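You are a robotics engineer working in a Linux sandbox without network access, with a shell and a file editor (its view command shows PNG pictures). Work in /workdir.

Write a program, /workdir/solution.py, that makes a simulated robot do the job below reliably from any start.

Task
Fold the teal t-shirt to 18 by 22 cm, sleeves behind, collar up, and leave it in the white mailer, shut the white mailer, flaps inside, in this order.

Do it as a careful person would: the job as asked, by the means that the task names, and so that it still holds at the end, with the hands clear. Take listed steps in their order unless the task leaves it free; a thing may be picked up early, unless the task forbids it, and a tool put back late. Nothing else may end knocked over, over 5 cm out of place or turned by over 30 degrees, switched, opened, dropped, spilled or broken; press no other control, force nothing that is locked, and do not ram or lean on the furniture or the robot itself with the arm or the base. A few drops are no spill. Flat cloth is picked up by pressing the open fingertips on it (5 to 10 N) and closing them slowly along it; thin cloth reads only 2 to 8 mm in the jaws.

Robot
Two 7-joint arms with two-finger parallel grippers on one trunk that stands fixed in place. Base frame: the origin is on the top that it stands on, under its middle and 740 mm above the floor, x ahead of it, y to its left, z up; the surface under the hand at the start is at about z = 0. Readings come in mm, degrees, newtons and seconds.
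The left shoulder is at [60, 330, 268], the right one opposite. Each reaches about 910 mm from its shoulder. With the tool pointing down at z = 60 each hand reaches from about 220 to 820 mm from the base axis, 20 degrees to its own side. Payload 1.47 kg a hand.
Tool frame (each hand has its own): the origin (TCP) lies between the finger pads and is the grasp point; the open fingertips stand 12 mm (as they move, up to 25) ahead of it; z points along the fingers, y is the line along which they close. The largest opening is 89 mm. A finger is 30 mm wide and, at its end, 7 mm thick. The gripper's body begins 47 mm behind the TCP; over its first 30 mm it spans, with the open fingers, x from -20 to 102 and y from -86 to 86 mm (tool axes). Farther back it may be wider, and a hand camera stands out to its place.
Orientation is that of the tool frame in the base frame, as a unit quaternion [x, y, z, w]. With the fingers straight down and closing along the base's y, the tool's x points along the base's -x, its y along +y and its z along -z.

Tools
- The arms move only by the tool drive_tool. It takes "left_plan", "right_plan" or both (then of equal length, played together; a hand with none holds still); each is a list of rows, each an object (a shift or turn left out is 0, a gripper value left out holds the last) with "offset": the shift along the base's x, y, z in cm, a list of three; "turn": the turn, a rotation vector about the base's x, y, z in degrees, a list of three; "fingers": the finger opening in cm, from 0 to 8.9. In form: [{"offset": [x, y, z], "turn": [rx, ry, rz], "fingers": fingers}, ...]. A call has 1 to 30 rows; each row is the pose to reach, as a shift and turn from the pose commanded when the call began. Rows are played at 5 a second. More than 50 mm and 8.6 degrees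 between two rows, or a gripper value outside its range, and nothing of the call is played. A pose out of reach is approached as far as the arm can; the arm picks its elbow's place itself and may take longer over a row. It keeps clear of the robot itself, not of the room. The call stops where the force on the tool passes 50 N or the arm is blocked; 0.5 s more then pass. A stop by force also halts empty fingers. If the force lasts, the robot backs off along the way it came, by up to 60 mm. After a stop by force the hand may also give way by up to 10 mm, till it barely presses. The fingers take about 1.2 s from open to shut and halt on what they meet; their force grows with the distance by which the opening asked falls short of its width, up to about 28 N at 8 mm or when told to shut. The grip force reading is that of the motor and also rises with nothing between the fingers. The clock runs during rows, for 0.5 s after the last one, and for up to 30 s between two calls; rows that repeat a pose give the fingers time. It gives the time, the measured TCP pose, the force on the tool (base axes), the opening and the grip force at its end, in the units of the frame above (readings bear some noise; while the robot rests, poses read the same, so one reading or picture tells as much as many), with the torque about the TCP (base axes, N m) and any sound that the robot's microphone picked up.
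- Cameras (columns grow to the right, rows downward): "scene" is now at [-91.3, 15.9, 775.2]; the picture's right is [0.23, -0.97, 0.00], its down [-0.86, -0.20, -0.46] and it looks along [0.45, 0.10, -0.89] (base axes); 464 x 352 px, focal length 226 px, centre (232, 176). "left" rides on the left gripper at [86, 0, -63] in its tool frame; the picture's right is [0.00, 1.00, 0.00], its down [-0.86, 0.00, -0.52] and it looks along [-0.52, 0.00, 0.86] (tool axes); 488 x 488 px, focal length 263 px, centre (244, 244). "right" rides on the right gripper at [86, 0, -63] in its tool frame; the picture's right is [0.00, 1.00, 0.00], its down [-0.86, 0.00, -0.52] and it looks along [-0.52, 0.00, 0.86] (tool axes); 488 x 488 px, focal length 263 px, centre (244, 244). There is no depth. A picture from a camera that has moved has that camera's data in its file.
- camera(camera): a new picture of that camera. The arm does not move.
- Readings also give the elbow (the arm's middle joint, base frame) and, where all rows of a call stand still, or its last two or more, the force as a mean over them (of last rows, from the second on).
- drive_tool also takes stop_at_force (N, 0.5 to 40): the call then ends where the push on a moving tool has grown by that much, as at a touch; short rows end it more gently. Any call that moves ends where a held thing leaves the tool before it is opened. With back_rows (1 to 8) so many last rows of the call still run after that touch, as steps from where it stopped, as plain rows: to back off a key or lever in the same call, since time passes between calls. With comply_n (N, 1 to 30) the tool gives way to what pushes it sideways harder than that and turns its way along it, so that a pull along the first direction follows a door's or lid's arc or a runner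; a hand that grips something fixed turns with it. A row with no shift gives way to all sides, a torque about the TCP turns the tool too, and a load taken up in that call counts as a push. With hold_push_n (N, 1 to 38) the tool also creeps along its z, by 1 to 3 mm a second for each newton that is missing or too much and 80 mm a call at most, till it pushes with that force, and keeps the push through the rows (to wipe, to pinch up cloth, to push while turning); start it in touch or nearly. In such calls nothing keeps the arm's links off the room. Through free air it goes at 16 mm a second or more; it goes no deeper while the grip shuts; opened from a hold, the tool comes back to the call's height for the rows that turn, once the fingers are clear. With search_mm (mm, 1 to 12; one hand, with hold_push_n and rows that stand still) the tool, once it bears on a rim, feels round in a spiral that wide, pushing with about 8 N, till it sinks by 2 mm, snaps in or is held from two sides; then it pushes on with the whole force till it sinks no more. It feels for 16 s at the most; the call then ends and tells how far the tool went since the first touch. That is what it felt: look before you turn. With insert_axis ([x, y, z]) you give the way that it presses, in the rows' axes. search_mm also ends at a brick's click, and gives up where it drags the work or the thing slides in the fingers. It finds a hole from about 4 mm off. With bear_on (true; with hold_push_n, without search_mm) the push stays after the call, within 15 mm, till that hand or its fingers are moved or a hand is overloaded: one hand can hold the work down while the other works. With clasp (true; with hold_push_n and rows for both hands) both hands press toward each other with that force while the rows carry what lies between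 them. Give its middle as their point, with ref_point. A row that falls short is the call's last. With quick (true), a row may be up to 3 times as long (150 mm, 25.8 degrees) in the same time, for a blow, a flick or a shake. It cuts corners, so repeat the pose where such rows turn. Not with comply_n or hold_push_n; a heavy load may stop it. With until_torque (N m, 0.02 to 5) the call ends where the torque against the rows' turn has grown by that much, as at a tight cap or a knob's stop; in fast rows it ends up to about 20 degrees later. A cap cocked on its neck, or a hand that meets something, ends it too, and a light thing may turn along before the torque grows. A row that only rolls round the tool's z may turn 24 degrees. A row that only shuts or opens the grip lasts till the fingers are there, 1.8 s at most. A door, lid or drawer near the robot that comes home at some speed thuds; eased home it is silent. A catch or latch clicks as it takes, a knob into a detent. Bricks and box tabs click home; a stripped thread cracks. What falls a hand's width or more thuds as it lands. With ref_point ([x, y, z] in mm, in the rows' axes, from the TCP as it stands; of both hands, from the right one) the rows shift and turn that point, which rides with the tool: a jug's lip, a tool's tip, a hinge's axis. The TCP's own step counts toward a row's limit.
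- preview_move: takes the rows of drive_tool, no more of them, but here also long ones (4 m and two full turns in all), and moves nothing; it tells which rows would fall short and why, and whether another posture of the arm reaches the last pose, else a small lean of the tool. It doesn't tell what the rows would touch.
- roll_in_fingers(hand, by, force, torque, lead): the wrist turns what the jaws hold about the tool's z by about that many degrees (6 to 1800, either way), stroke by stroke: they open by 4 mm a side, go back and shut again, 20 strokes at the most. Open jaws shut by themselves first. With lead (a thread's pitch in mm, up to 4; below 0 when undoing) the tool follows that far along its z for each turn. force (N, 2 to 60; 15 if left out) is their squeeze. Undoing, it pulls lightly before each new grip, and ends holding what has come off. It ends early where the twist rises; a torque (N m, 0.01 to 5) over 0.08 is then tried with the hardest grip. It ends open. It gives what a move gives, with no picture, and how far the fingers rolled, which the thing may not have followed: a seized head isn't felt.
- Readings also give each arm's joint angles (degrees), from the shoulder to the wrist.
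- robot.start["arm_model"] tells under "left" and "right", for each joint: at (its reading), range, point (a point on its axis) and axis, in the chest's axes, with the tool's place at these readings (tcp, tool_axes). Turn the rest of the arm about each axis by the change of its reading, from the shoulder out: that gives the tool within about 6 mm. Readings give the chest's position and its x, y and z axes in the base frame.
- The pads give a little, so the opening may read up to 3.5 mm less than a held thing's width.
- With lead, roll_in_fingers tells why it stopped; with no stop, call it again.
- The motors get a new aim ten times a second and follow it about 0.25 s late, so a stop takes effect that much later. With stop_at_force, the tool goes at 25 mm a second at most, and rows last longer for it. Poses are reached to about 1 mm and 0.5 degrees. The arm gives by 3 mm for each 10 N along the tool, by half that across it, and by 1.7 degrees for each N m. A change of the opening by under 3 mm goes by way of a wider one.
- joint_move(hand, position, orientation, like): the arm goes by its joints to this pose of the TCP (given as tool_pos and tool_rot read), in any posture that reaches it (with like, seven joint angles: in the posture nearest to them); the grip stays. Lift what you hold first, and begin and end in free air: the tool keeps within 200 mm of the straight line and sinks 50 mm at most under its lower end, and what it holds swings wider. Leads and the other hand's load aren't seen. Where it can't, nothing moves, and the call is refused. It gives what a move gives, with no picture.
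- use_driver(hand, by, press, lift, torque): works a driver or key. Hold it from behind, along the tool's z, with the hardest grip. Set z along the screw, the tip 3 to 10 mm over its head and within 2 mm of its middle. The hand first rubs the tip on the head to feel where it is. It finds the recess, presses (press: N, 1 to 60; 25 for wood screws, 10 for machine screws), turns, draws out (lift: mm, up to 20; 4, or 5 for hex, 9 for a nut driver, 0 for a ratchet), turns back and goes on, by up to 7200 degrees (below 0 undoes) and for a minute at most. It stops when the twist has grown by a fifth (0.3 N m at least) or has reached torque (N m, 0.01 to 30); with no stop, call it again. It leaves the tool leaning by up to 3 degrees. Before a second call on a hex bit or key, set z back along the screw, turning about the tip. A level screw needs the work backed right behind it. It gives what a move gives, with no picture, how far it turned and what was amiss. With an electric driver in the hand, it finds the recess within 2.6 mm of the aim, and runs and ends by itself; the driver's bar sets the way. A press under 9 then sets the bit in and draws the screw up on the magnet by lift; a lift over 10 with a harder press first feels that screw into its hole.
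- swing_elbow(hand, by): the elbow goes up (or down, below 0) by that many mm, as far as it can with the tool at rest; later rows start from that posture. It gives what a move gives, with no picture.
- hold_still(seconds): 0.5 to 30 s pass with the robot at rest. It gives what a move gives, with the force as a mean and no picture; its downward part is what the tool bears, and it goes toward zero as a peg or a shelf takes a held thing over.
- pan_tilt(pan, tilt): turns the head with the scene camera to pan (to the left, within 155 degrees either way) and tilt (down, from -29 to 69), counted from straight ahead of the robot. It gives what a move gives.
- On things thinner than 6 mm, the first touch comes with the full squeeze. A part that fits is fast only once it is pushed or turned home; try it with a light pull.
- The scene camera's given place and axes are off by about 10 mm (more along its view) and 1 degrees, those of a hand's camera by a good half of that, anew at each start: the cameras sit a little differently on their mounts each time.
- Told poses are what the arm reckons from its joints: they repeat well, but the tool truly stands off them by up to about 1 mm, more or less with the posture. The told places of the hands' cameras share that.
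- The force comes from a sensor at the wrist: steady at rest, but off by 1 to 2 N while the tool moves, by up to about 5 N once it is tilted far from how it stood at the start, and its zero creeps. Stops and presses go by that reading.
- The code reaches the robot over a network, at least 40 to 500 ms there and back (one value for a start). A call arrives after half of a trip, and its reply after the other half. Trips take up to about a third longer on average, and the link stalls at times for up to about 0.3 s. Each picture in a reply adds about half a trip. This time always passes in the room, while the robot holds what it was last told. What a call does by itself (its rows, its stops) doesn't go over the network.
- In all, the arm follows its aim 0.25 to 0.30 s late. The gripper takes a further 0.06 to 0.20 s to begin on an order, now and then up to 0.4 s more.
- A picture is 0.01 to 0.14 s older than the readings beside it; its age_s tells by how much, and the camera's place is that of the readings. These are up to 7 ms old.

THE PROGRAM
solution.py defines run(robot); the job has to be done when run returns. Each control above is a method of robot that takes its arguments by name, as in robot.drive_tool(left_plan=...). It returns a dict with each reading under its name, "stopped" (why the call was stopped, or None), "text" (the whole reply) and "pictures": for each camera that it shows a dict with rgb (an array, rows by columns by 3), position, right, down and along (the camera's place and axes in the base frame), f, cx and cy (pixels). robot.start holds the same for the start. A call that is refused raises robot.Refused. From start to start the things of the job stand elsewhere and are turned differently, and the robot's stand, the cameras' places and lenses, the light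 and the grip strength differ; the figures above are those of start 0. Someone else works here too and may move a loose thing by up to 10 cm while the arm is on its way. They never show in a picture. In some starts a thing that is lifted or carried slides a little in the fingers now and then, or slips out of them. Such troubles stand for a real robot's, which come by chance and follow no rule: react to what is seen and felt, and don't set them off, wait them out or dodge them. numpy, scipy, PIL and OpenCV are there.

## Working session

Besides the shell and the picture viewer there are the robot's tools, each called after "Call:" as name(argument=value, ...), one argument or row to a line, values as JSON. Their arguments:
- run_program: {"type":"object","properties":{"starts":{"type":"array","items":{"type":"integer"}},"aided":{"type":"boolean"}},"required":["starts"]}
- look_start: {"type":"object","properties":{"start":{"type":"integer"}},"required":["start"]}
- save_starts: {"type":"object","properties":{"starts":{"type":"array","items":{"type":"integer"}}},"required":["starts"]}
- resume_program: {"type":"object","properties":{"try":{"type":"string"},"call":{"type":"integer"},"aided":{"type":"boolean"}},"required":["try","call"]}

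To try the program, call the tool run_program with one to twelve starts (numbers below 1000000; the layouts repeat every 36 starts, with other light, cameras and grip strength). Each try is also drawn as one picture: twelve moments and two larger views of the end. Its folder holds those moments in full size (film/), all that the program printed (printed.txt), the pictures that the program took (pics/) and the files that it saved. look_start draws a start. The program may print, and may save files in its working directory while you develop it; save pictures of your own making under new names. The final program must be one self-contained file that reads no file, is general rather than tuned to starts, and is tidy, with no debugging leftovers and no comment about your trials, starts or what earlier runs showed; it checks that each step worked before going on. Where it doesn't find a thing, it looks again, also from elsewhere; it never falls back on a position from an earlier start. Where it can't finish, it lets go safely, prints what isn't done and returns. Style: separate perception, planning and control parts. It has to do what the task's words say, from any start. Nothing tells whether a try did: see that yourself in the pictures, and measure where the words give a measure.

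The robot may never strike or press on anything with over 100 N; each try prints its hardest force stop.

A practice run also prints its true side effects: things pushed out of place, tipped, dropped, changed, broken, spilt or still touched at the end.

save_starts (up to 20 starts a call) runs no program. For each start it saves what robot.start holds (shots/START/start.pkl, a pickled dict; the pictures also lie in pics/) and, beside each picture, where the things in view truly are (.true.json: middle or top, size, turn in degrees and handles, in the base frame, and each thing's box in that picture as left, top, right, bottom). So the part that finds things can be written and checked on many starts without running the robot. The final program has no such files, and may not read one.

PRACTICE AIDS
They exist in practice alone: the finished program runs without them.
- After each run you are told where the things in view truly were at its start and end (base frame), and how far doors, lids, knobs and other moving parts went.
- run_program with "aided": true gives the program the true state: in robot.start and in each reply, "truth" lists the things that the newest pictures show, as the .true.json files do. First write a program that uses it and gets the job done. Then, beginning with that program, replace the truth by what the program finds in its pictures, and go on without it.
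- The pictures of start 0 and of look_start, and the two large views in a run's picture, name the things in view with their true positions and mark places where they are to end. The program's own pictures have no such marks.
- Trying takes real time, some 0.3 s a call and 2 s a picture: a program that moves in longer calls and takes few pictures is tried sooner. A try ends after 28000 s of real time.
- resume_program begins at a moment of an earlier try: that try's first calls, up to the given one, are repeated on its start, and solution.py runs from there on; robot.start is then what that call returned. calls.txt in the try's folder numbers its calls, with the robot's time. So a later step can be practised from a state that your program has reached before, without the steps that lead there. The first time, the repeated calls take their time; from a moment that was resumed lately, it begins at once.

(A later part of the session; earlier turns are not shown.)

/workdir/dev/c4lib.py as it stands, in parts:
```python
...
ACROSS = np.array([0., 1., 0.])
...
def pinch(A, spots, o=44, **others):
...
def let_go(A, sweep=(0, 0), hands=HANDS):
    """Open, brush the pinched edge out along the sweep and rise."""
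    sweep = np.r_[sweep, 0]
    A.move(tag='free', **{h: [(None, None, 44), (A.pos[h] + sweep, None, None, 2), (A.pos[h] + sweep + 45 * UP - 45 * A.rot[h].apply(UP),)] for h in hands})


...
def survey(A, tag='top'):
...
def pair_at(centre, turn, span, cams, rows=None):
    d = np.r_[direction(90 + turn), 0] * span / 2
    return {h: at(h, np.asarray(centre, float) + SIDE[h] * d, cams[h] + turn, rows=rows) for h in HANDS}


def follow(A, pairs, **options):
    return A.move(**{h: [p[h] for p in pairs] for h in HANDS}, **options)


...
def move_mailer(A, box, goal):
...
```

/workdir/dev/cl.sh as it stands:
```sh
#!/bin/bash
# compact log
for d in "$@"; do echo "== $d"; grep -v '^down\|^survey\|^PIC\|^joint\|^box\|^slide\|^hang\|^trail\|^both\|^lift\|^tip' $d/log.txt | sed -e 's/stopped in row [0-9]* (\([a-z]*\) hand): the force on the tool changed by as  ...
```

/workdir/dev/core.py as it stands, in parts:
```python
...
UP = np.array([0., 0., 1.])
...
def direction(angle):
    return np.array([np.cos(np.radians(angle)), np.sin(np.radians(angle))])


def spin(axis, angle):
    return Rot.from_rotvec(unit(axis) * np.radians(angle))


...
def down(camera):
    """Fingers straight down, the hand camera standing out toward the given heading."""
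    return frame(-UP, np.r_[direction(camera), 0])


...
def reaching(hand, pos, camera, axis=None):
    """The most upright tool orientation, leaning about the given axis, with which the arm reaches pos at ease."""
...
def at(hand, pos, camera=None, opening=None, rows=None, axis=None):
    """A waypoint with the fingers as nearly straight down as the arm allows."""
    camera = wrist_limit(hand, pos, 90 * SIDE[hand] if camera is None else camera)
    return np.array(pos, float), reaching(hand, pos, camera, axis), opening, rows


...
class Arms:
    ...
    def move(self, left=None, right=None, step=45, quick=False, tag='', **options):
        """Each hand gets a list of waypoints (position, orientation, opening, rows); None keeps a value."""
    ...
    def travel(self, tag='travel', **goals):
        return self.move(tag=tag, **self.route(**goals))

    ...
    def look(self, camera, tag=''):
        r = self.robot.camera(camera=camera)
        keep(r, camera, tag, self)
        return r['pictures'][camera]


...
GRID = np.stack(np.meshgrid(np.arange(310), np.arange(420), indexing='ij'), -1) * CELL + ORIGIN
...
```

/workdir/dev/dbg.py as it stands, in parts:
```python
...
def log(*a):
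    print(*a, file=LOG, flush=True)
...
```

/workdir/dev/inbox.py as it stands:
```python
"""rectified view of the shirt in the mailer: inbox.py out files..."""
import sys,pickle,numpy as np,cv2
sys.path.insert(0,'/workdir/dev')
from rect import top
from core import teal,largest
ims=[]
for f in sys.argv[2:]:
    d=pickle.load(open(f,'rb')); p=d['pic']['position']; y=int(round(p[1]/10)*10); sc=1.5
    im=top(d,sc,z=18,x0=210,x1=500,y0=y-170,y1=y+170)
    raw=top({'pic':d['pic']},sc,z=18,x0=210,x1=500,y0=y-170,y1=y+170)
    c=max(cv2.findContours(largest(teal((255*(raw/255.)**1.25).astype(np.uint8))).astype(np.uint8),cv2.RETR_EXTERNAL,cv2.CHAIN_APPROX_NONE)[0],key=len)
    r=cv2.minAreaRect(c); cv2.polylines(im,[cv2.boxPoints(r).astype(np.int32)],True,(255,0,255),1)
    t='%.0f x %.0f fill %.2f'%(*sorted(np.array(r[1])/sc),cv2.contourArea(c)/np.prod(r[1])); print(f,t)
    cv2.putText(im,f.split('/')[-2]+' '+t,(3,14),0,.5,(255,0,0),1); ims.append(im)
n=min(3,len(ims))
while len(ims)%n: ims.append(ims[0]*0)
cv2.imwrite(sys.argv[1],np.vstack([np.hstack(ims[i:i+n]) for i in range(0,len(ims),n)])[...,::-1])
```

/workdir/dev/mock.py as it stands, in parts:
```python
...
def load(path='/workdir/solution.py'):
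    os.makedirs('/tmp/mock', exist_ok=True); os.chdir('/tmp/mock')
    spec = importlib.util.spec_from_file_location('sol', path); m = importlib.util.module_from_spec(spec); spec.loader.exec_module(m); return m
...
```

View /workdir/pics/m.png

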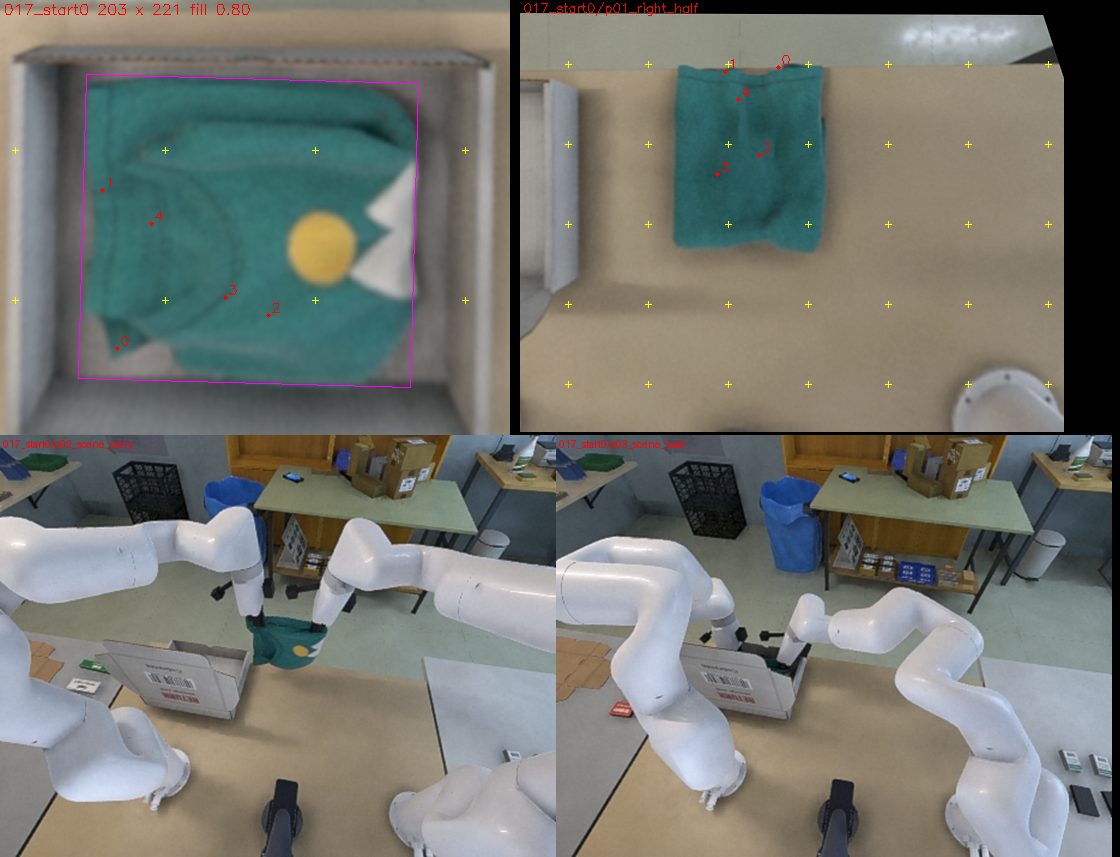

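```bash
cd /workdir; cat > dev/x2.py <<'E'
def run(robot):
    A = Arms(robot)
    if 'MOCK' in globals(): MOCK.box = 364, 449, 85
    move_mailer(A, ([363, 449], 85.5), ([355, 300], 90))
    pinch(A, {'right': (np.array([383., -26]), -90)}, 50, left=at('left', [500, 560, 380], 60))
    way = [(330, -32, 4), (295, -60, 18), (283, -110, 38), (295, -180, 60), (320, -250, 78), (335, -290, 84)]
    A.move(tag='turn', step=25, right=[at('right', [x, y, 36], a - 90) for x, y, a in way])
    A.look('scene', 'turn')
    x, y = 350, 305
    def pose(Y, z, lean=0, X=x):
        R = spin(ACROSS, lean) * reaching('right', [X, Y, z + 20], 0, [1, 0, 0])
        return np.array([X, Y, z]) - 22 * R.apply(UP), R
    A.move(tag='roll', step=25, right=[pose(-275, 65, 0, 337), pose(-225, 105, 0, 342), pose(-100, 120)])
    A.look('scene', 'roll')
    A.move(tag='roll', step=25, right=[pose(0, 115), pose(90, 105, 10)])
    A.look('scene', 'roll')
    A.move(tag='wall', step=25, right=[pose(y - 150, 115, 18), pose(y - 90, 110, 18), pose(y - 20, 85, 18)])
    A.look('scene', 'wall')
    A.move(tag='load', step=20, right=[pose(y + 50, 55, 18), pose(y + 84, 30, 18)])
    p = A.pos['right']
    A.move(tag='off', step=25, right=[(None, None, 40), (p + [0, 12, 25],), (p + [25, -10, 110],), at('right', [x + 80, y - 150, 260], 0, 89)])
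    A.travel(tag='view', left=at('left', [440, y, 380], 0, 89), right=at('right', [350, -50, 300], 0))
    A.look('left', 'box')
E
cat dev/core.py dev/dbg.py dev/fit.py dev/c4lib.py dev/x2.py > solution.py; python3 dev/mock.py 0:016_start0:154 /tmp/syn/p_right_half.pkl
cat > dev/res.sh <<'E'
#!/bin/bash
cd /workdir; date; d=$1; dev/cl.sh $d; grep PIC $d/log.txt | cut -c1-170; python3 dev/inbox.py pics/a.png $d/*left_box.pkl; python3 dev/pm.py pics/c.png 3 1.1 $d/*scene*.pkl; python3 - <<'F'
import cv2,numpy as np
a,c=[cv2.imread('pics/%s.png'%k) for k in 'ac']
W=np.zeros((a.shape[0]+c.shape[0],max(a.shape[1],c.shape[1]),3),np.uint8); W[:c.shape[0],:c.shape[1]]=c; W[c.shape[0]:,:a.shape[1]]=a; cv2.imwrite('pics/m.png',W)
F
E
chmod +x dev/res.sh
```

```text
time 187.0
```

Call:
resume_program(
  try="016_start0",
  call=46,
  aided=true,
)

```text
start 0: the program ran to its end; ended at 201 s after 16 calls; force stops 0; side effects: none; picture: runs/018_start0/film.png
truly, at the start (base frame, mm): white mailer inside top [284.0, 312.0, 3.0], turned 81.0 degrees; teal t-shirt middle [178.0, -54.0, 26.0], its own corners (two of the hem, then the upper outer ends) [[160.0, -46.0, 1.0], [194.0, -105.0, 1.0], [216.0, -141.0, 5.0], [112.0, 19.0, 1.0]], the middle of its top edge [178.0, -169.0, 1.0], 24% lying open; white mailer middle [288.0, 311.0, 2.0], turned 81.0 degrees; white mailer right lid wing middle [201.0, 482.0, 180.0], turned to -0.0 degrees (shut 90.0, open 0.0); white mailer tuck flap middle [176.0, 330.0, 310.0], turned to 0.0 degrees (shut 90.0, open 0.0); white mailer left lid wing middle [150.0, 178.0, 180.0], turned to -0.0 degrees (shut 90.0, open 0.0); white mailer left wall top middle [265.0, 173.0, 60.0], turned to 89.6 degrees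 (shut 90.0, open 0.0); white mailer right wall top middle [311.0, 449.0, 60.0], turned to 89.6 degrees (shut 90.0, open 0.0); white mailer left outer wall middle [265.0, 169.0, 31.0], turned to 89.5 degrees (shut 90.0, open 0.0); white mailer right outer wall middle [311.0, 453.0, 31.0], turned to 89.5 degrees (shut 90.0, open 0.0); white mailer right inner wall middle [310.0, 446.0, 31.0], turned to 89.7 degrees (shut 90.0, open 0.0); white mailer lid middle [176.0, 330.0, 172.0], turned to -0.0 degrees (shut 90.0, open 0.0); white mailer front wall middle [400.0, 292.0, 30.0], turned to 90.0 degrees (shut 90.0, open 0.0); pencil tin middle [345.0, 710.0, 8.0], turned 86.0 degrees; cable box middle [265.0, 710.0, 9.0], turned 90.0 degrees; card pack middle [180.0, 710.0, 9.0], turned 93.0 degrees
truly, at the end (base frame, mm): white mailer inside top [350.0, 304.0, 3.0], turned 89.0 degrees; teal t-shirt middle [336.0, 337.0, 17.0], its own corners (two of the hem, then the upper outer ends) [[378.0, 214.0, 23.0], [296.0, 232.0, 20.0], [350.0, 308.0, 11.0], [300.0, 346.0, 16.0]], the middle of its top edge [315.0, 232.0, 20.0], 25% lying open; white mailer middle [354.0, 304.0, 2.0], turned 89.0 degrees; white mailer tuck flap middle [236.0, 305.0, 310.0], turned to -0.0 degrees (shut 90.0, open 0.0); white mailer left lid wing middle [237.0, 151.0, 180.0], turned to -0.0 degrees (shut 90.0, open 0.0); white mailer lid middle [238.0, 305.0, 172.0], turned to -0.7 degrees (shut 90.0, open 0.0); white mailer right lid wing middle [240.0, 459.0, 180.0], turned to -0.0 degrees (shut 90.0, open 0.0); white mailer left wall top middle [353.0, 163.0, 60.0], turned to 89.6 degrees (shut 90.0, open 0.0); white mailer left outer wall middle [353.0, 160.0, 31.0], turned to 89.5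 degrees (shut 90.0, open 0.0); white mailer left inner wall middle [353.0, 167.0, 31.0], turned to 89.7 degrees (shut 90.0, open 0.0); white mailer front wall middle [468.0, 303.0, 30.0], turned to 89.6 degrees (shut 90.0, open 0.0); white mailer right wall top middle [355.0, 444.0, 60.0], turned to 89.6 degrees (shut 90.0, open 0.0); white mailer right inner wall middle [355.0, 440.0, 31.0], turned to 89.7 degrees (shut 90.0, open 0.0); white mailer right outer wall middle [355.0, 447.0, 31.0], turned to 89.5 degrees (shut 90.0, open 0.0); white mailer back wall middle [240.0, 305.0, 31.0], turned to 89.9 degrees (shut 90.0, open 0.0)
truly, parts that move: white mailer right lid wing turns from 90 (shut) to 0 (open) degrees: -0 at the start, -0 to -0 on the way, -0 at the end; white mailer tuck flap turns from 90 (shut) to 0 (open) degrees: 0 at the start, 0 to 0 on the way, -0 at the end; white mailer left lid wing turns from 90 (shut) to 0 (open) degrees: -0 at the start, -0 to -0 on the way, -0 at the end; white mailer left wall top turns from 90 (shut) to 0 (open) degrees: 89.6 at the start, 89.6 to 89.6 on the way, 89.6 at the end; white mailer right wall top turns from 90 (shut) to 0 (open) degrees: 89.6 at the start, 89.6 to 89.6 on the way, 89.6 at the end; white mailer left outer wall turns from 90 (shut) to 0 (open) degrees: 89.5 at the start, 89.5 to 89.5 on the way, 89.5 at the end; white mailer right outer wall turns from 90 (shut) to 0 (open) degrees: 89.5 at the start, 89.5 to 89.5 on the way, 89.5 at the end; white mailer right inner wall turns from 90 (shut) to 0 (open) degrees: 89.7 at the start, 89.7 to 89.7 on the way, 89.7 at the end
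```

```bash
cd /workdir; dev/res.sh runs/018_start0
```

```text
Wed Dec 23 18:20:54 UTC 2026
== runs/018_start0
shut t174  L 500,560,380 F-0,-0,0 o44.0 R 388,-23,32 F1,-2,16 o7.3
turn t179  L 500,560,380 F-0,0,-0 o44.0 R 336,-290,37 F0,-0,1 o5.9
roll t182  L 500,559,380 F-0,0,-0 o44.0 R 350,-99,142 F-0,-0,-1 o5.9
roll t186  L 500,559,380 F0,0,-0 o44.0 R 354,90,127 F0,-1,-1 o5.9
wall t189  L 500,560,380 F-0,-0,0 o44.0 R 356,283,106 F-0,-1,-1 o5.9
load t192  L 500,559,380 F0,-0,0 o44.0 R 356,379,50 F-0,-1,-0 o5.9
off t197  L 500,559,380 F0,0,-0 o44.0 R 431,155,261 F0,-0,0 o88.8
view t200  L 441,305,380 F-0,0,0 o88.8 R 350,-50,300 F0,-0,-0 o88.8
PIC 1 scene turn 393,-99,3|323,-98,2|355,-204,15|303,-225,12 neck 336,-132,2 open 0.25 top 44.0 box 354,304,2 89.0
PIC 2 scene roll 397,-27,2|324,-35,2|362,-115,22|313,-110,53 neck 338,-70,2 open 0.14 top 145.0 box 354,304,2 89.0
PIC 3 scene roll 407,86,2|335,101,2|351,39,23|305,62,50 neck 338,62,2 open 0.12 top 138.0 box 354,304,2 89.0
PIC 4 scene wall 390,128,44|329,137,40|356,203,50|305,233,61 neck 332,137,56 open 0.19 top 130.0
PIC 5 left box 378,214,23|296,232,20|350,308,11|300,346,16 neck 315,232,20 open 0.25 top 58.0 box 354,304,2 89.0
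runs/018_start0/p05_left_box.pkl 191 x 219 fill 0.86
```

View /workdir/pics/m.png

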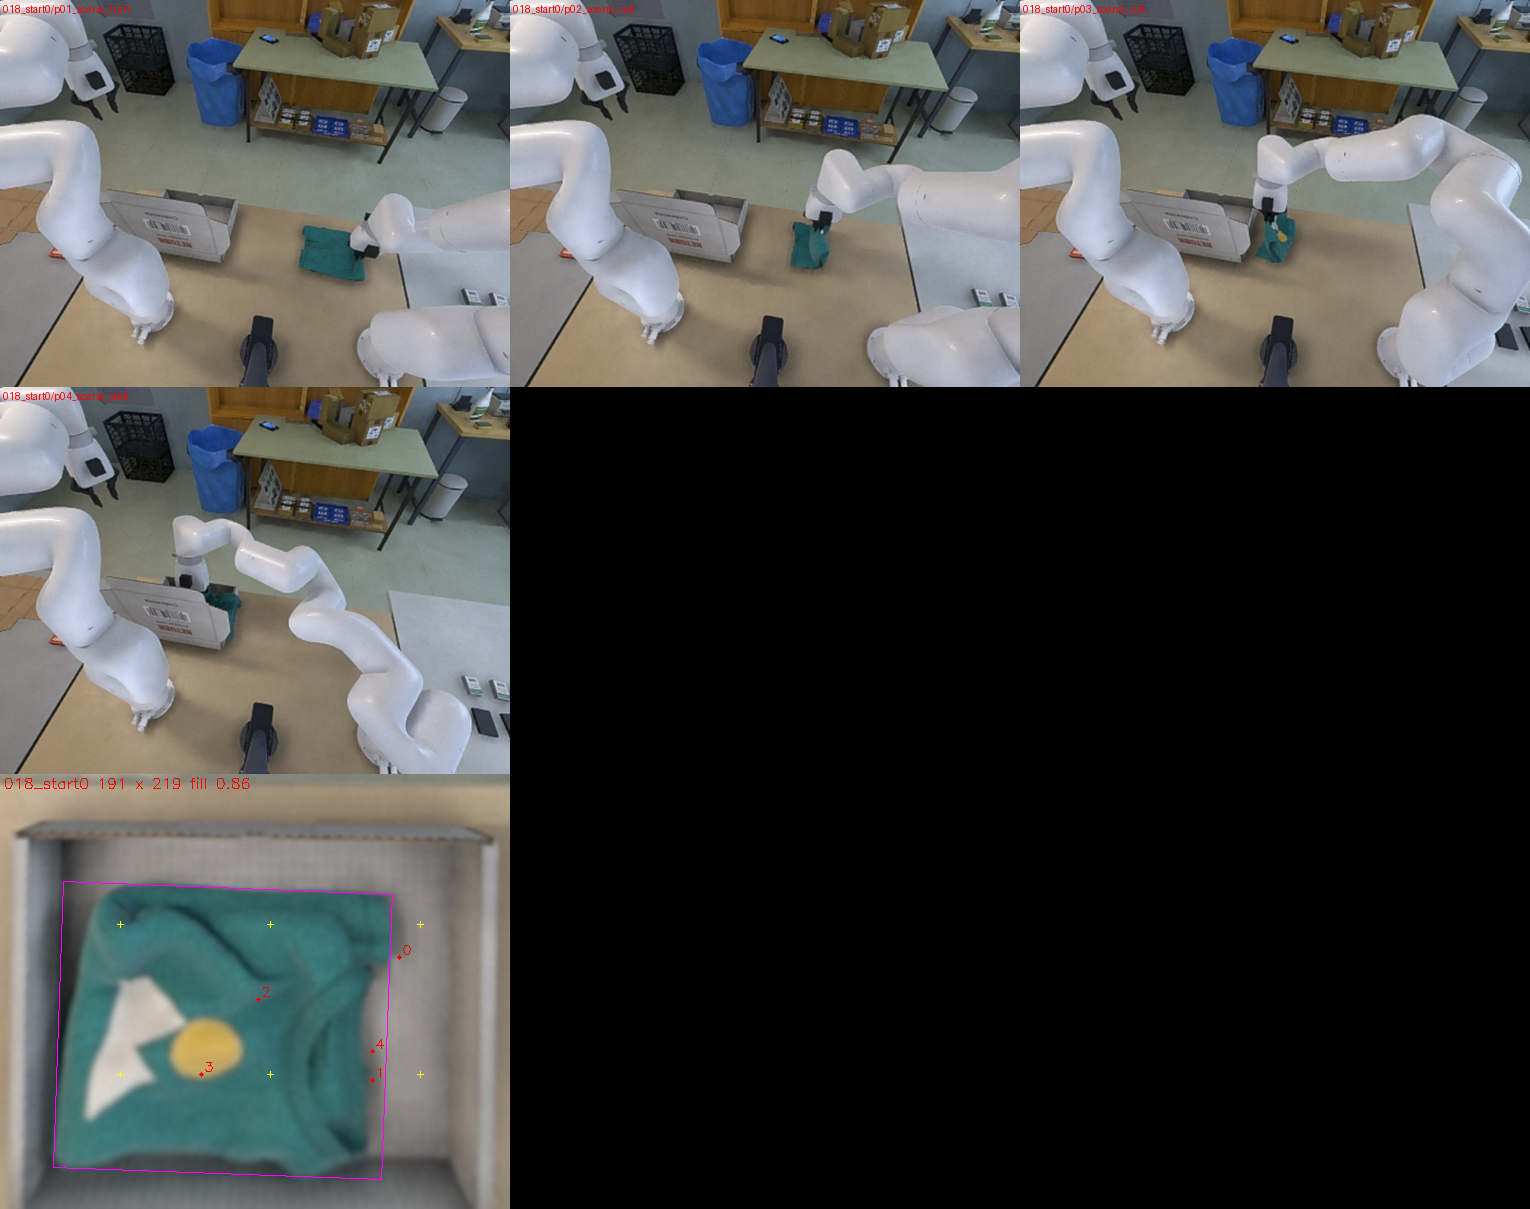

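```bash
cd /workdir; cat > dev/x3.py <<'E'
def slide_in(A, lie_p, ang, box):
    if not pinch(A, {'right': (lie_p, ang - 90)}, 44, left=at('left', [500, 560, 380], 60)):
        log('PINCH FAILED')
    x, y = box[0] - 4, box[1]
    a, b = lie_p - 125 * direction(ang), np.array([x, y - 365])
    way = []
    for t in np.linspace(0, 1, 9)[1:]:
        th = ang + (90 - ang) * t
        pivot = a + (b - a) * [np.sin(t * np.pi / 2), 1 - np.cos(t * np.pi / 2)]
        way.append(at('right', [*(pivot + 125 * direction(th)), 36], th - 90))
    A.move(tag='turn', step=25, right=way)
    A.look('scene', 'turn')
    def pose(Y, z, lean=0, X=x):
        R = spin(ACROSS, lean) * reaching('right', [X, Y, z + 20], 0, [1, 0, 0])
        return np.array([X, Y, z]) - 22 * R.apply(UP), R
    A.move(tag='wall', step=20, right=[pose(y - 215, 60, 5), pose(y - 175, 100, 10), pose(y - 120, 105, 14), pose(y - 50, 85, 14)])
    A.look('scene', 'wall')
    A.move(tag='load', step=20, right=[pose(y + 20, 62, 14), pose(y + 60, 38, 14), pose(y + 80, 22, 14)])
    p = A.pos['right']
    A.move(tag='off', step=25, right=[(None, None, 44), (p + [0, 10, 25],), (p + [25, -10, 110],), at('right', [x + 80, y - 150, 260], 0, 89)])
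    A.travel(tag='view', left=at('left', [440, y, 380], 0, 89), right=at('right', [350, -50, 300], 0))
    A.look('left', 'box')


def run(robot):
    A = Arms(robot)
    if 'MOCK' in globals(): MOCK.box = 364, 449, 85
    pinch(A, {'left': (np.array([382., 32]), 90), 'right': (np.array([382., -84]), -90)})
    cams = {'left': 90, 'right': -90}
    follow(A, [pair_at([x, y, z], 0, 116, cams) for x, y, z in ((385, -26, 90), (400, -35, 180), (370, -55, 260), (235, -75, 260))], tag='hang', step=30)
    A.look('scene', 'hang')
    follow(A, [pair_at([x, -75, z], 0, 116, cams) for x, z in ((235, 215), (260, 180), (320, 130), (380, 75), (420, 42))], tag='lay', step=25)
    let_go(A, (10, 0))
    _, mask, _ = survey(A, 'half')
    move_mailer(A, ([363, 449], 85.5), ([355, 300], 90))
    P = GRID[mask]
    y = P[:, 1].mean()
    slide_in(A, np.array([P[np.abs(P[:, 1] - y) < 15, 0].max() - 18, y]), 0, [355, 304])
E
cat dev/core.py dev/dbg.py dev/fit.py dev/c4lib.py dev/x3.py > solution.py; python3 dev/mock.py 0:016_start0:154 /tmp/syn/p_right_half.pkl
```

```text
t154 row 15/21 arms gap 32 j7/j7 [382.  32. 124.] [382. -84. 123.]
t159 row 0/1 arms gap 32 j7/j7 [382.  32.  23.] [382. -84.  24.]
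t160 row 14/15 arms gap 5 j7/j7 [235. -17. 260.] [ 235. -133.  260.]
t164 row 0/15 arms gap 7 j7/j7 [235. -17. 238.] [ 235. -133.  237.]
t168 row 2/5 arms gap 32 j7/j7 [430. -17.  42.] [ 430. -133.   42.]
time 200.79999999999998
```

```bash
cd /workdir; sed -i 's/(400, -35, 180), (370, -55, 260), (235, -75, 260)/(400, -30, 180), (370, -35, 255), (260, -40, 250)/; s/pair_at(\[x, -75, z\], 0, 116, cams) for x, z in ((235, 215), (260, 180), (320, 130), (380, 75), (420, 42))/pair_at([x, -40, z], 0, 116, cams) for x, z in ((255, 215), (275, 180), (330, 130), (390, 75), (435, 42))/; s/(\[355, 300\], 90)/([355, 325], 90)/; s/\[355, 304\]/[355, 330]/' dev/x3.py; cat dev/core.py dev/dbg.py dev/fit.py dev/c4lib.py dev/x3.py > solution.py; python3 dev/mock.py 0:016_start0:154 /tmp/syn/p_right_half.pkl
```

```text
t154 row 15/21 arms gap 32 j7/j7 [382.  32. 124.] [382. -84. 123.]
t159 row 0/1 arms gap 32 j7/j7 [382.  32.  23.] [382. -84.  24.]
t160 row 8/14 arms gap 32 j7/j7 [380.  25. 230.] [380. -91. 230.]
t164 row 10/14 arms gap 32 j7/j7 [390.  18.  75.] [390. -98.  75.]
t167 row 2/5 arms gap 32 j7/j7 [445.  18.  42.] [445. -98.  42.]
time 200.20000000000002
```

Call:
resume_program(
  try="016_start0",
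  call=46,
  aided=true,
)

```text
start 0: the program ran to its end; ended at 216 s after 20 calls; force stops 0; side effects: none; picture: runs/019_start0/film.png
truly, at the start (base frame, mm): white mailer inside top [284.0, 312.0, 3.0], turned 81.0 degrees; teal t-shirt middle [178.0, -54.0, 26.0], its own corners (two of the hem, then the upper outer ends) [[160.0, -46.0, 1.0], [194.0, -105.0, 1.0], [216.0, -141.0, 5.0], [112.0, 19.0, 1.0]], the middle of its top edge [178.0, -169.0, 1.0], 24% lying open; white mailer middle [288.0, 311.0, 2.0], turned 81.0 degrees; white mailer right lid wing middle [201.0, 482.0, 180.0], turned to -0.0 degrees (shut 90.0, open 0.0); white mailer tuck flap middle [176.0, 330.0, 310.0], turned to 0.0 degrees (shut 90.0, open 0.0); white mailer left lid wing middle [150.0, 178.0, 180.0], turned to -0.0 degrees (shut 90.0, open 0.0); white mailer left wall top middle [265.0, 173.0, 60.0], turned to 89.6 degrees (shut 90.0, open 0.0); white mailer right wall top middle [311.0, 449.0, 60.0], turned to 89.6 degrees (shut 90.0, open 0.0); white mailer left outer wall middle [265.0, 169.0, 31.0], turned to 89.5 degrees (shut 90.0, open 0.0); white mailer right outer wall middle [311.0, 453.0, 31.0], turned to 89.5 degrees (shut 90.0, open 0.0); white mailer right inner wall middle [310.0, 446.0, 31.0], turned to 89.7 degrees (shut 90.0, open 0.0); white mailer lid middle [176.0, 330.0, 172.0], turned to -0.0 degrees (shut 90.0, open 0.0); white mailer front wall middle [400.0, 292.0, 30.0], turned to 90.0 degrees (shut 90.0, open 0.0); pencil tin middle [345.0, 710.0, 8.0], turned 86.0 degrees; cable box middle [265.0, 710.0, 9.0], turned 90.0 degrees; card pack middle [180.0, 710.0, 9.0], turned 93.0 degrees
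truly, at the end (base frame, mm): white mailer inside top [351.0, 336.0, 3.0], turned 89.0 degrees; teal t-shirt middle [344.0, 345.0, 15.0], its own corners (two of the hem, then the upper outer ends) [[382.0, 228.0, 17.0], [297.0, 227.0, 12.0], [357.0, 305.0, 12.0], [312.0, 342.0, 20.0]], the middle of its top edge [335.0, 249.0, 11.0], 27% lying open; white mailer middle [355.0, 336.0, 2.0], turned 89.0 degrees; white mailer tuck flap middle [237.0, 338.0, 310.0], turned to -0.0 degrees (shut 90.0, open 0.0); white mailer left lid wing middle [237.0, 184.0, 180.0], turned to -0.0 degrees (shut 90.0, open 0.0); white mailer lid middle [239.0, 338.0, 172.0], turned to -0.7 degrees (shut 90.0, open 0.0); white mailer right lid wing middle [242.0, 492.0, 180.0], turned to -0.0 degrees (shut 90.0, open 0.0); white mailer left wall top middle [353.0, 196.0, 60.0], turned to 89.6 degrees (shut 90.0, open 0.0); white mailer front wall middle [469.0, 334.0, 30.0], turned to 89.5 degrees (shut 90.0, open 0.0); white mailer right wall top middle [357.0, 476.0, 60.0], turned to 89.6 degrees (shut 90.0, open 0.0); white mailer left outer wall middle [353.0, 192.0, 31.0], turned to 89.5 degrees (shut 90.0, open 0.0); white mailer left inner wall middle [353.0, 200.0, 31.0], turned to 89.7 degrees (shut 90.0, open 0.0); white mailer right inner wall middle [357.0, 472.0, 31.0], turned to 89.7 degrees (shut 90.0, open 0.0); white mailer right outer wall middle [357.0, 479.0, 31.0], turned to 89.5 degrees (shut 90.0, open 0.0); white mailer back wall middle [241.0, 338.0, 31.0], turned to 89.9 degrees (shut 90.0, open 0.0)
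truly, parts that move: white mailer right lid wing turns from 90 (shut) to 0 (open) degrees: -0 at the start, -0 to -0 on the way, -0 at the end; white mailer tuck flap turns from 90 (shut) to 0 (open) degrees: 0 at the start, 0 to 0 on the way, -0 at the end; white mailer left lid wing turns from 90 (shut) to 0 (open) degrees: -0 at the start, -0 to -0 on the way, -0 at the end; white mailer left wall top turns from 90 (shut) to 0 (open) degrees: 89.6 at the start, 89.6 to 89.6 on the way, 89.6 at the end; white mailer right wall top turns from 90 (shut) to 0 (open) degrees: 89.6 at the start, 89.6 to 89.6 on the way, 89.6 at the end; white mailer left outer wall turns from 90 (shut) to 0 (open) degrees: 89.5 at the start, 89.5 to 89.5 on the way, 89.5 at the end; white mailer right outer wall turns from 90 (shut) to 0 (open) degrees: 89.5 at the start, 89.5 to 89.5 on the way, 89.5 at the end; white mailer right inner wall turns from 90 (shut) to 0 (open) degrees: 89.7 at the start, 89.7 to 89.7 on the way, 89.7 at the end
```

```bash
cd /workdir; dev/res.sh runs/019_start0; python3 dev/rect.py pics/b.png 1 0.8 runs/019_start0/*right_half.pkl; python3 - <<'E'
import cv2
m=cv2.imread('/workdir/pics/m.png'); b=cv2.imread('/workdir/pics/b.png'); m[-b.shape[0]:,530:530+b.shape[1]]=b; cv2.imwrite('/workdir/pics/m.png',m)
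E
```

```text
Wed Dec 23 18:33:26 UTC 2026
== runs/019_start0
shut t166  L 386,27,33 F0,0,17 o8.1 R 386,-82,32 F1,-2,14 o8.1
lay t174  L 435,18,43 F-0,-1,2 o7.3 R 436,-98,43 F-1,0,2 o7.3
free t176  L 444,18,132 F-0,-0,-0 o44.0 R 445,-98,132 F-0,-1,-0 o44.0
shut t196  L 500,560,380 F-0,-0,0 o44.0 R 450,-34,31 F-2,0,13 o6.7
turn t200  L 500,560,380 F0,-0,-0 o44.0 R 352,90,37 F0,-0,0 o5.9
wall t204  L 500,560,380 F0,-1,-0 o44.0 R 357,280,107 F-0,-1,-1 o5.9
load t207  L 500,560,380 F0,-0,-0 o44.0 R 356,398,40 F0,-1,0 o5.9
off t213  L 500,560,380 F0,-0,-1 o44.0 R 432,180,261 F0,-1,-0 o88.8
view t215  L 440,330,380 F-0,-0,-0 o88.8 R 350,-50,300 F0,-1,-0 o88.8
PIC 1 scene hang 278,-84,18|269,15,25|262,-51,114|260,-5,145 neck 251,-20,51 open 0.08 top 251.0 box 363,448,2 85.0
PIC 2 right half 279,-80,2|282,14,2|327,-50,20|364,-3,17 neck 278,-22,13 open 0.24 top 46.0 box 363,448,2 85.0
PIC 3 scene turn 372,-85,16|285,-47,1|356,-15,14|313,27,17 neck 321,-67,11 open 0.23 top 44.0 box 355,336,2 89.0
PIC 4 scene wall 389,122,6|301,116,8|363,177,62|315,207,79 neck 335,143,20 open 0.22 top 115.0 box 355,336,2 89.0
PIC 5 left box 382,228,17|297,227,12|357,305,12|312,342,20 neck 335,249,11 open 0.27 top 38.0 box 355,336,2 89.0
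runs/019_start0/p05_left_box.pkl 203 x 212 fill 0.89
```

View /workdir/pics/m.png

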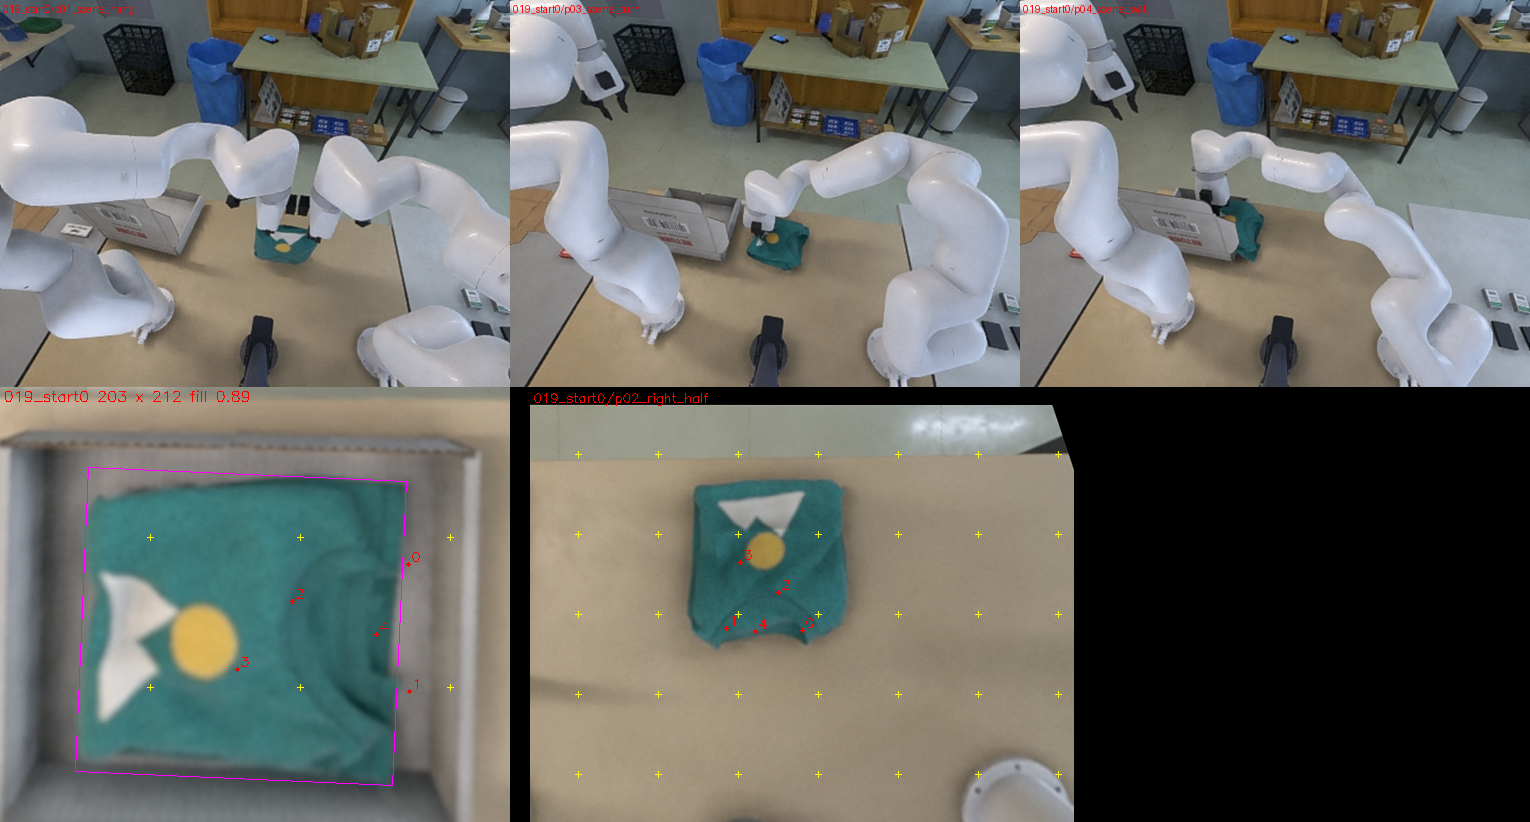

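```bash
cd /workdir; python3 - <<'E'
import pickle,numpy as np
from scipy.spatial.transform import Rotation as Rot
seen=set()
for k in range(40):
    s=pickle.load(open(f'shots/{k}/start.pkl','rb'))
    key=str([np.round(np.array(s[h+'_joint angles'])/15) for h in ('left','right')])
    if key in seen: continue
    seen.add(key)
    print(k,*[(np.round(s[h+'_tool_pos']).astype(int).tolist(),np.round(s[h+'_joint angles']).astype(int).tolist()) for h in ('left','right')],s['chest position'], s['arm_model']['left']['point'][0])
E
cat > dev/x4.py <<'E'
def run(robot):
    A = Arms(robot)
    A.travel(left=at('left', [440, 380, 400], 0, 89), right=at('right', [350, -150, 380], 0, 89))
    A.look('left', 'v0')
    t = TRUTH['white mailer']; c = np.array(t['centre'][:2]); yaw = t['yaw']
    for s in (1, -1):
        A.move(left=[([*(c + 70 * direction(yaw - 90) + s * 40 * direction(yaw)), 380], down(yaw - 90 + s * 90), 89)], quick=True)
        A.look('left', 'vp' if s > 0 else 'vm')
E
cat dev/core.py dev/dbg.py dev/fit.py dev/c4lib.py dev/x4.py > solution.py; for k in 0 4 5; do python3 dev/mock.py $k; done
```

```text
0 ([370, 547, 344], [-30, -20, -4, 117, -1, 82, 146]) ([385, 72, 320], [46, 8, 5, 93, -1, 80, -128]) [-0.0, 0.0, 267.9] [60.0, 330.0, 0.0]
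1 ([388, 510, 312], [-43, -21, 12, 124, 4, 77, 147]) ([389, 45, 307], [45, 4, 4, 99, 0, 77, -131]) [0.0, -0.0, 267.9] [60.0, 330.0, 0.0]
2 ([356, 531, 344], [-44, -24, 7, 121, 3, 83, 143]) ([665, -330, 216], [-34, 36, 48, 81, -27, 75, -164]) [-0.0, 0.0, 268.0] [60.0, 330.0, 0.0]
3 ([402, 499, 312], [-45, -20, 16, 122, 5, 77, 149]) ([665, -330, 216], [-39, 40, 57, 81, -33, 77, -161]) [-0.0, -0.1, 268.2] [60.0, 330.0, 0.0]
4 ([386, 458, 344], [-48, -27, 20, 122, 9, 84, 149]) ([391, 28, 299], [35, 2, 12, 103, 0, 75, -132]) [-0.0, 0.1, 267.9] [60.0, 330.0, 0.0]
5 ([372, 400, 334], [-39, -33, 19, 128, 10, 84, 156]) ([389, 33, 335], [44, 2, 4, 97, 0, 81, -132]) [0.0, 0.1, 268.0] [60.0, 330.0, 0.0]
6 ([392, 457, 314], [-45, -26, 20, 126, 9, 78, 151]) ([462, 8, 279], [30, 10, 12, 97, -2, 74, -139]) [0.1, -0.1, 268.2] [60.0, 330.0, 0.0]
7 ([372, 396, 301], [-43, -35, 24, 134, 14, 80, 154]) ([460, 48, 246], [38, 15, 6, 95, -2, 70, -135]) [0.1, 0.1, 267.9] [60.0, 330.0, 0.0]
8 ([425, 480, 303], [-69, -22, 39, 121, 14, 77, 145]) ([457, 72, 278], [42, 18, 4, 86, -1, 76, -134]) [-0.2, -0.1, 268.1] [60.0, 330.0, 0.0]
9 ([312, 446, 273], [-57, -45, 24, 143, 17, 80, 137]) ([463, 10, 316], [30, 10, 11, 91, -2, 80, -138]) [0.2, 0.1, 268.1] [60.0, 330.0, 0.0]
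10 ([378, 517, 316], [-58, -24, 23, 124, 9, 78, 141]) ([384, 76, 305], [47, 8, 5, 95, -1, 77, -128]) [0.1, 0.1, 268.0] [60.0, 330.0, 0.0]
11 ([356, 437, 339], [-48, -35, 20, 128, 11, 86, 148]) ([463, 7, 270], [30, 10, 11, 98, -2, 72, -139]) [0.1, -0.1, 268.1] [60.0, 330.0, 0.0]
12 ([355, 535, 343], [-55, -24, 16, 121, 7, 83, 139]) ([389, 49, 343], [45, 5, 4, 93, 0, 83, -131]) [-0.0, -0.1, 268.2] [60.0, 330.0, 0.0]
13 ([390, 509, 294], [-46, -21, 15, 126, 5, 74, 146]) ([458, 70, 242], [42, 18, 4, 92, -1, 70, -134]) [-0.1, 0.0, 268.0] [60.0, 330.0, 0.0]
14 ([304, 457, 293], [-43, -42, 11, 141, 8, 80, 144]) ([387, 63, 321], [46, 6, 4, 94, 0, 80, -129]) [-0.1, -0.0, 267.9] [60.0, 330.0, 0.0]
15 ([352, 503, 343], [-56, -29, 19, 124, 9, 84, 140]) ([454, 90, 292], [42, 20, 6, 81, -2, 79, -132]) [0.1, 0.1, 268.1] [60.0, 330.0, 0.0]
16 ([347, 485, 343], [-53, -31, 18, 125, 9, 85, 142]) ([455, 85, 281], [44, 19, 3, 84, -1, 77, -133]) [-0.1, 0.1, 268.0] [60.0, 330.0, 0.0]
17 ([367, 525, 310], [-59, -24, 22, 125, 9, 78, 139]) ([462, 6, 298], [30, 9, 11, 94, -2, 77, -139]) [0.1, 0.2, 268.0] [60.0, 330.0, 0.0]
18 ([430, 475, 314], [-60, -19, 32, 119, 10, 78, 149]) ([462, 11, 340], [29, 10, 12, 86, -2, 84, -138]) [0.1, -0.1, 267.8] [60.0, 330.0, 0.0]
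19 ([404, 423, 284], [-54, -29, 32, 130, 15, 75, 151]) ([384, 75, 322], [48, 8, 4, 92, 0, 80, -128]) [0.1, 0.0, 267.8] [60.0, 330.0, 0.0]
20 ([374, 520, 306], [-36, -22, 4, 126, 2, 76, 147]) ([458, 64, 247], [41, 17, 4, 92, -1, 71, -134]) [-0.1, -0.0, 268.1] [60.0, 330.0, 0.0]
21 ([444, 468, 281], [-67, -19, 42, 122, 13, 72, 149]) ([390, 42, 292], [43, 3, 6, 102, 0, 74, -131]) [-0.0, 0.1, 268.0] [60.0, 330.0, 0.0]
22 ([363, 528, 343], [-48, -23, 12, 120, 5, 83, 142]) ([386, 67, 334], [46, 7, 5, 91, 0, 82, -129]) [-0.0, -0.1, 267.9] [60.0, 330.0, 0.0]
23 ([385, 418, 330], [-44, -30, 22, 126, 11, 83, 154]) ([462, 27, 330], [34, 12, 8, 86, -2, 82, -137]) [0.1, -0.1, 268.1] [60.0, 330.0, 0.0]
24 ([426, 458, 288], [-52, -20, 29, 125, 10, 74, 152]) ([460, 50, 249], [39, 15, 5, 94, -1, 70, -136]) [-0.1, 0.1, 268.1] [60.0, 330.0, 0.0]
26 ([343, 410, 343], [-38, -38, 15, 130, 9, 87, 154]) ([461, 36, 272], [36, 13, 7, 94, -2, 74, -136]) [0.0, 0.0, 268.1] [60.0, 330.0, 0.0]
27 ([416, 472, 315], [-34, -19, 10, 122, 3, 77, 155]) ([390, 38, 311], [43, 3, 5, 100, 0, 77, -132]) [0.0, -0.1, 268.1] [60.0, 330.0, 0.0]
28 ([365, 533, 343], [-50, -22, 13, 119, 5, 82, 142]) ([389, 43, 305], [44, 4, 5, 100, 0, 76, -131]) [0.1, 0.1, 268.2] [60.0, 330.0, 0.0]
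29 ([425, 439, 316], [-40, -20, 19, 122, 7, 78, 157]) ([462, 19, 292], [32, 11, 10, 93, -2, 76, -138]) [-0.0, -0.0, 268.1] [60.0, 330.0, 0.0]
30 ([422, 482, 302], [-69, -22, 39, 122, 14, 77, 144]) ([388, 52, 322], [45, 5, 4, 96, 0, 80, -130]) [0.1, 0.0, 268.0] [60.0, 330.0, 0.0]
32 ([357, 434, 336], [-37, -33, 13, 128, 7, 84, 153]) ([387, 59, 297], [45, 6, 5, 99, -1, 76, -130]) [-0.0, -0.2, 268.1] [60.0, 330.0, 0.0]
33 ([399, 509, 278], [-34, -18, 6, 127, 2, 71, 150]) ([389, 42, 328], [44, 4, 4, 96, 0, 80, -131]) [-0.0, 0.1, 267.8] [60.0, 330.0, 0.0]
34 ([440, 466, 294], [-71, -21, 44, 121, 15, 76, 147]) ([388, 53, 304], [42, 5, 8, 99, -1, 76, -130]) [0.2, 0.1, 268.0] [60.0, 330.0, 0.0]
35 ([430, 476, 309], [-74, -23, 43, 120, 16, 78, 144]) ([462, 22, 283], [36, 11, 6, 94, -1, 75, -138]) [-0.1, 0.1, 268.2] [60.0, 330.0, 0.0]
36 ([382, 514, 321], [-30, -21, 0, 123, 0, 78, 150]) ([463, 20, 288], [34, 11, 8, 94, -2, 75, -138]) [-0.0, 0.0, 268.0] [60.0, 330.0, 0.0]
39 ([422, 482, 260], [-68, -21, 40, 128, 14, 70, 145]) ([549, -330, 260], [104, -40, -84, 106, -40, 82, -150]) [-0.3, 0.1, 267.9] [60.0, 330.0, 0.0]
time 10.100000000000001
time 10.100000000000001
time 10.3
```

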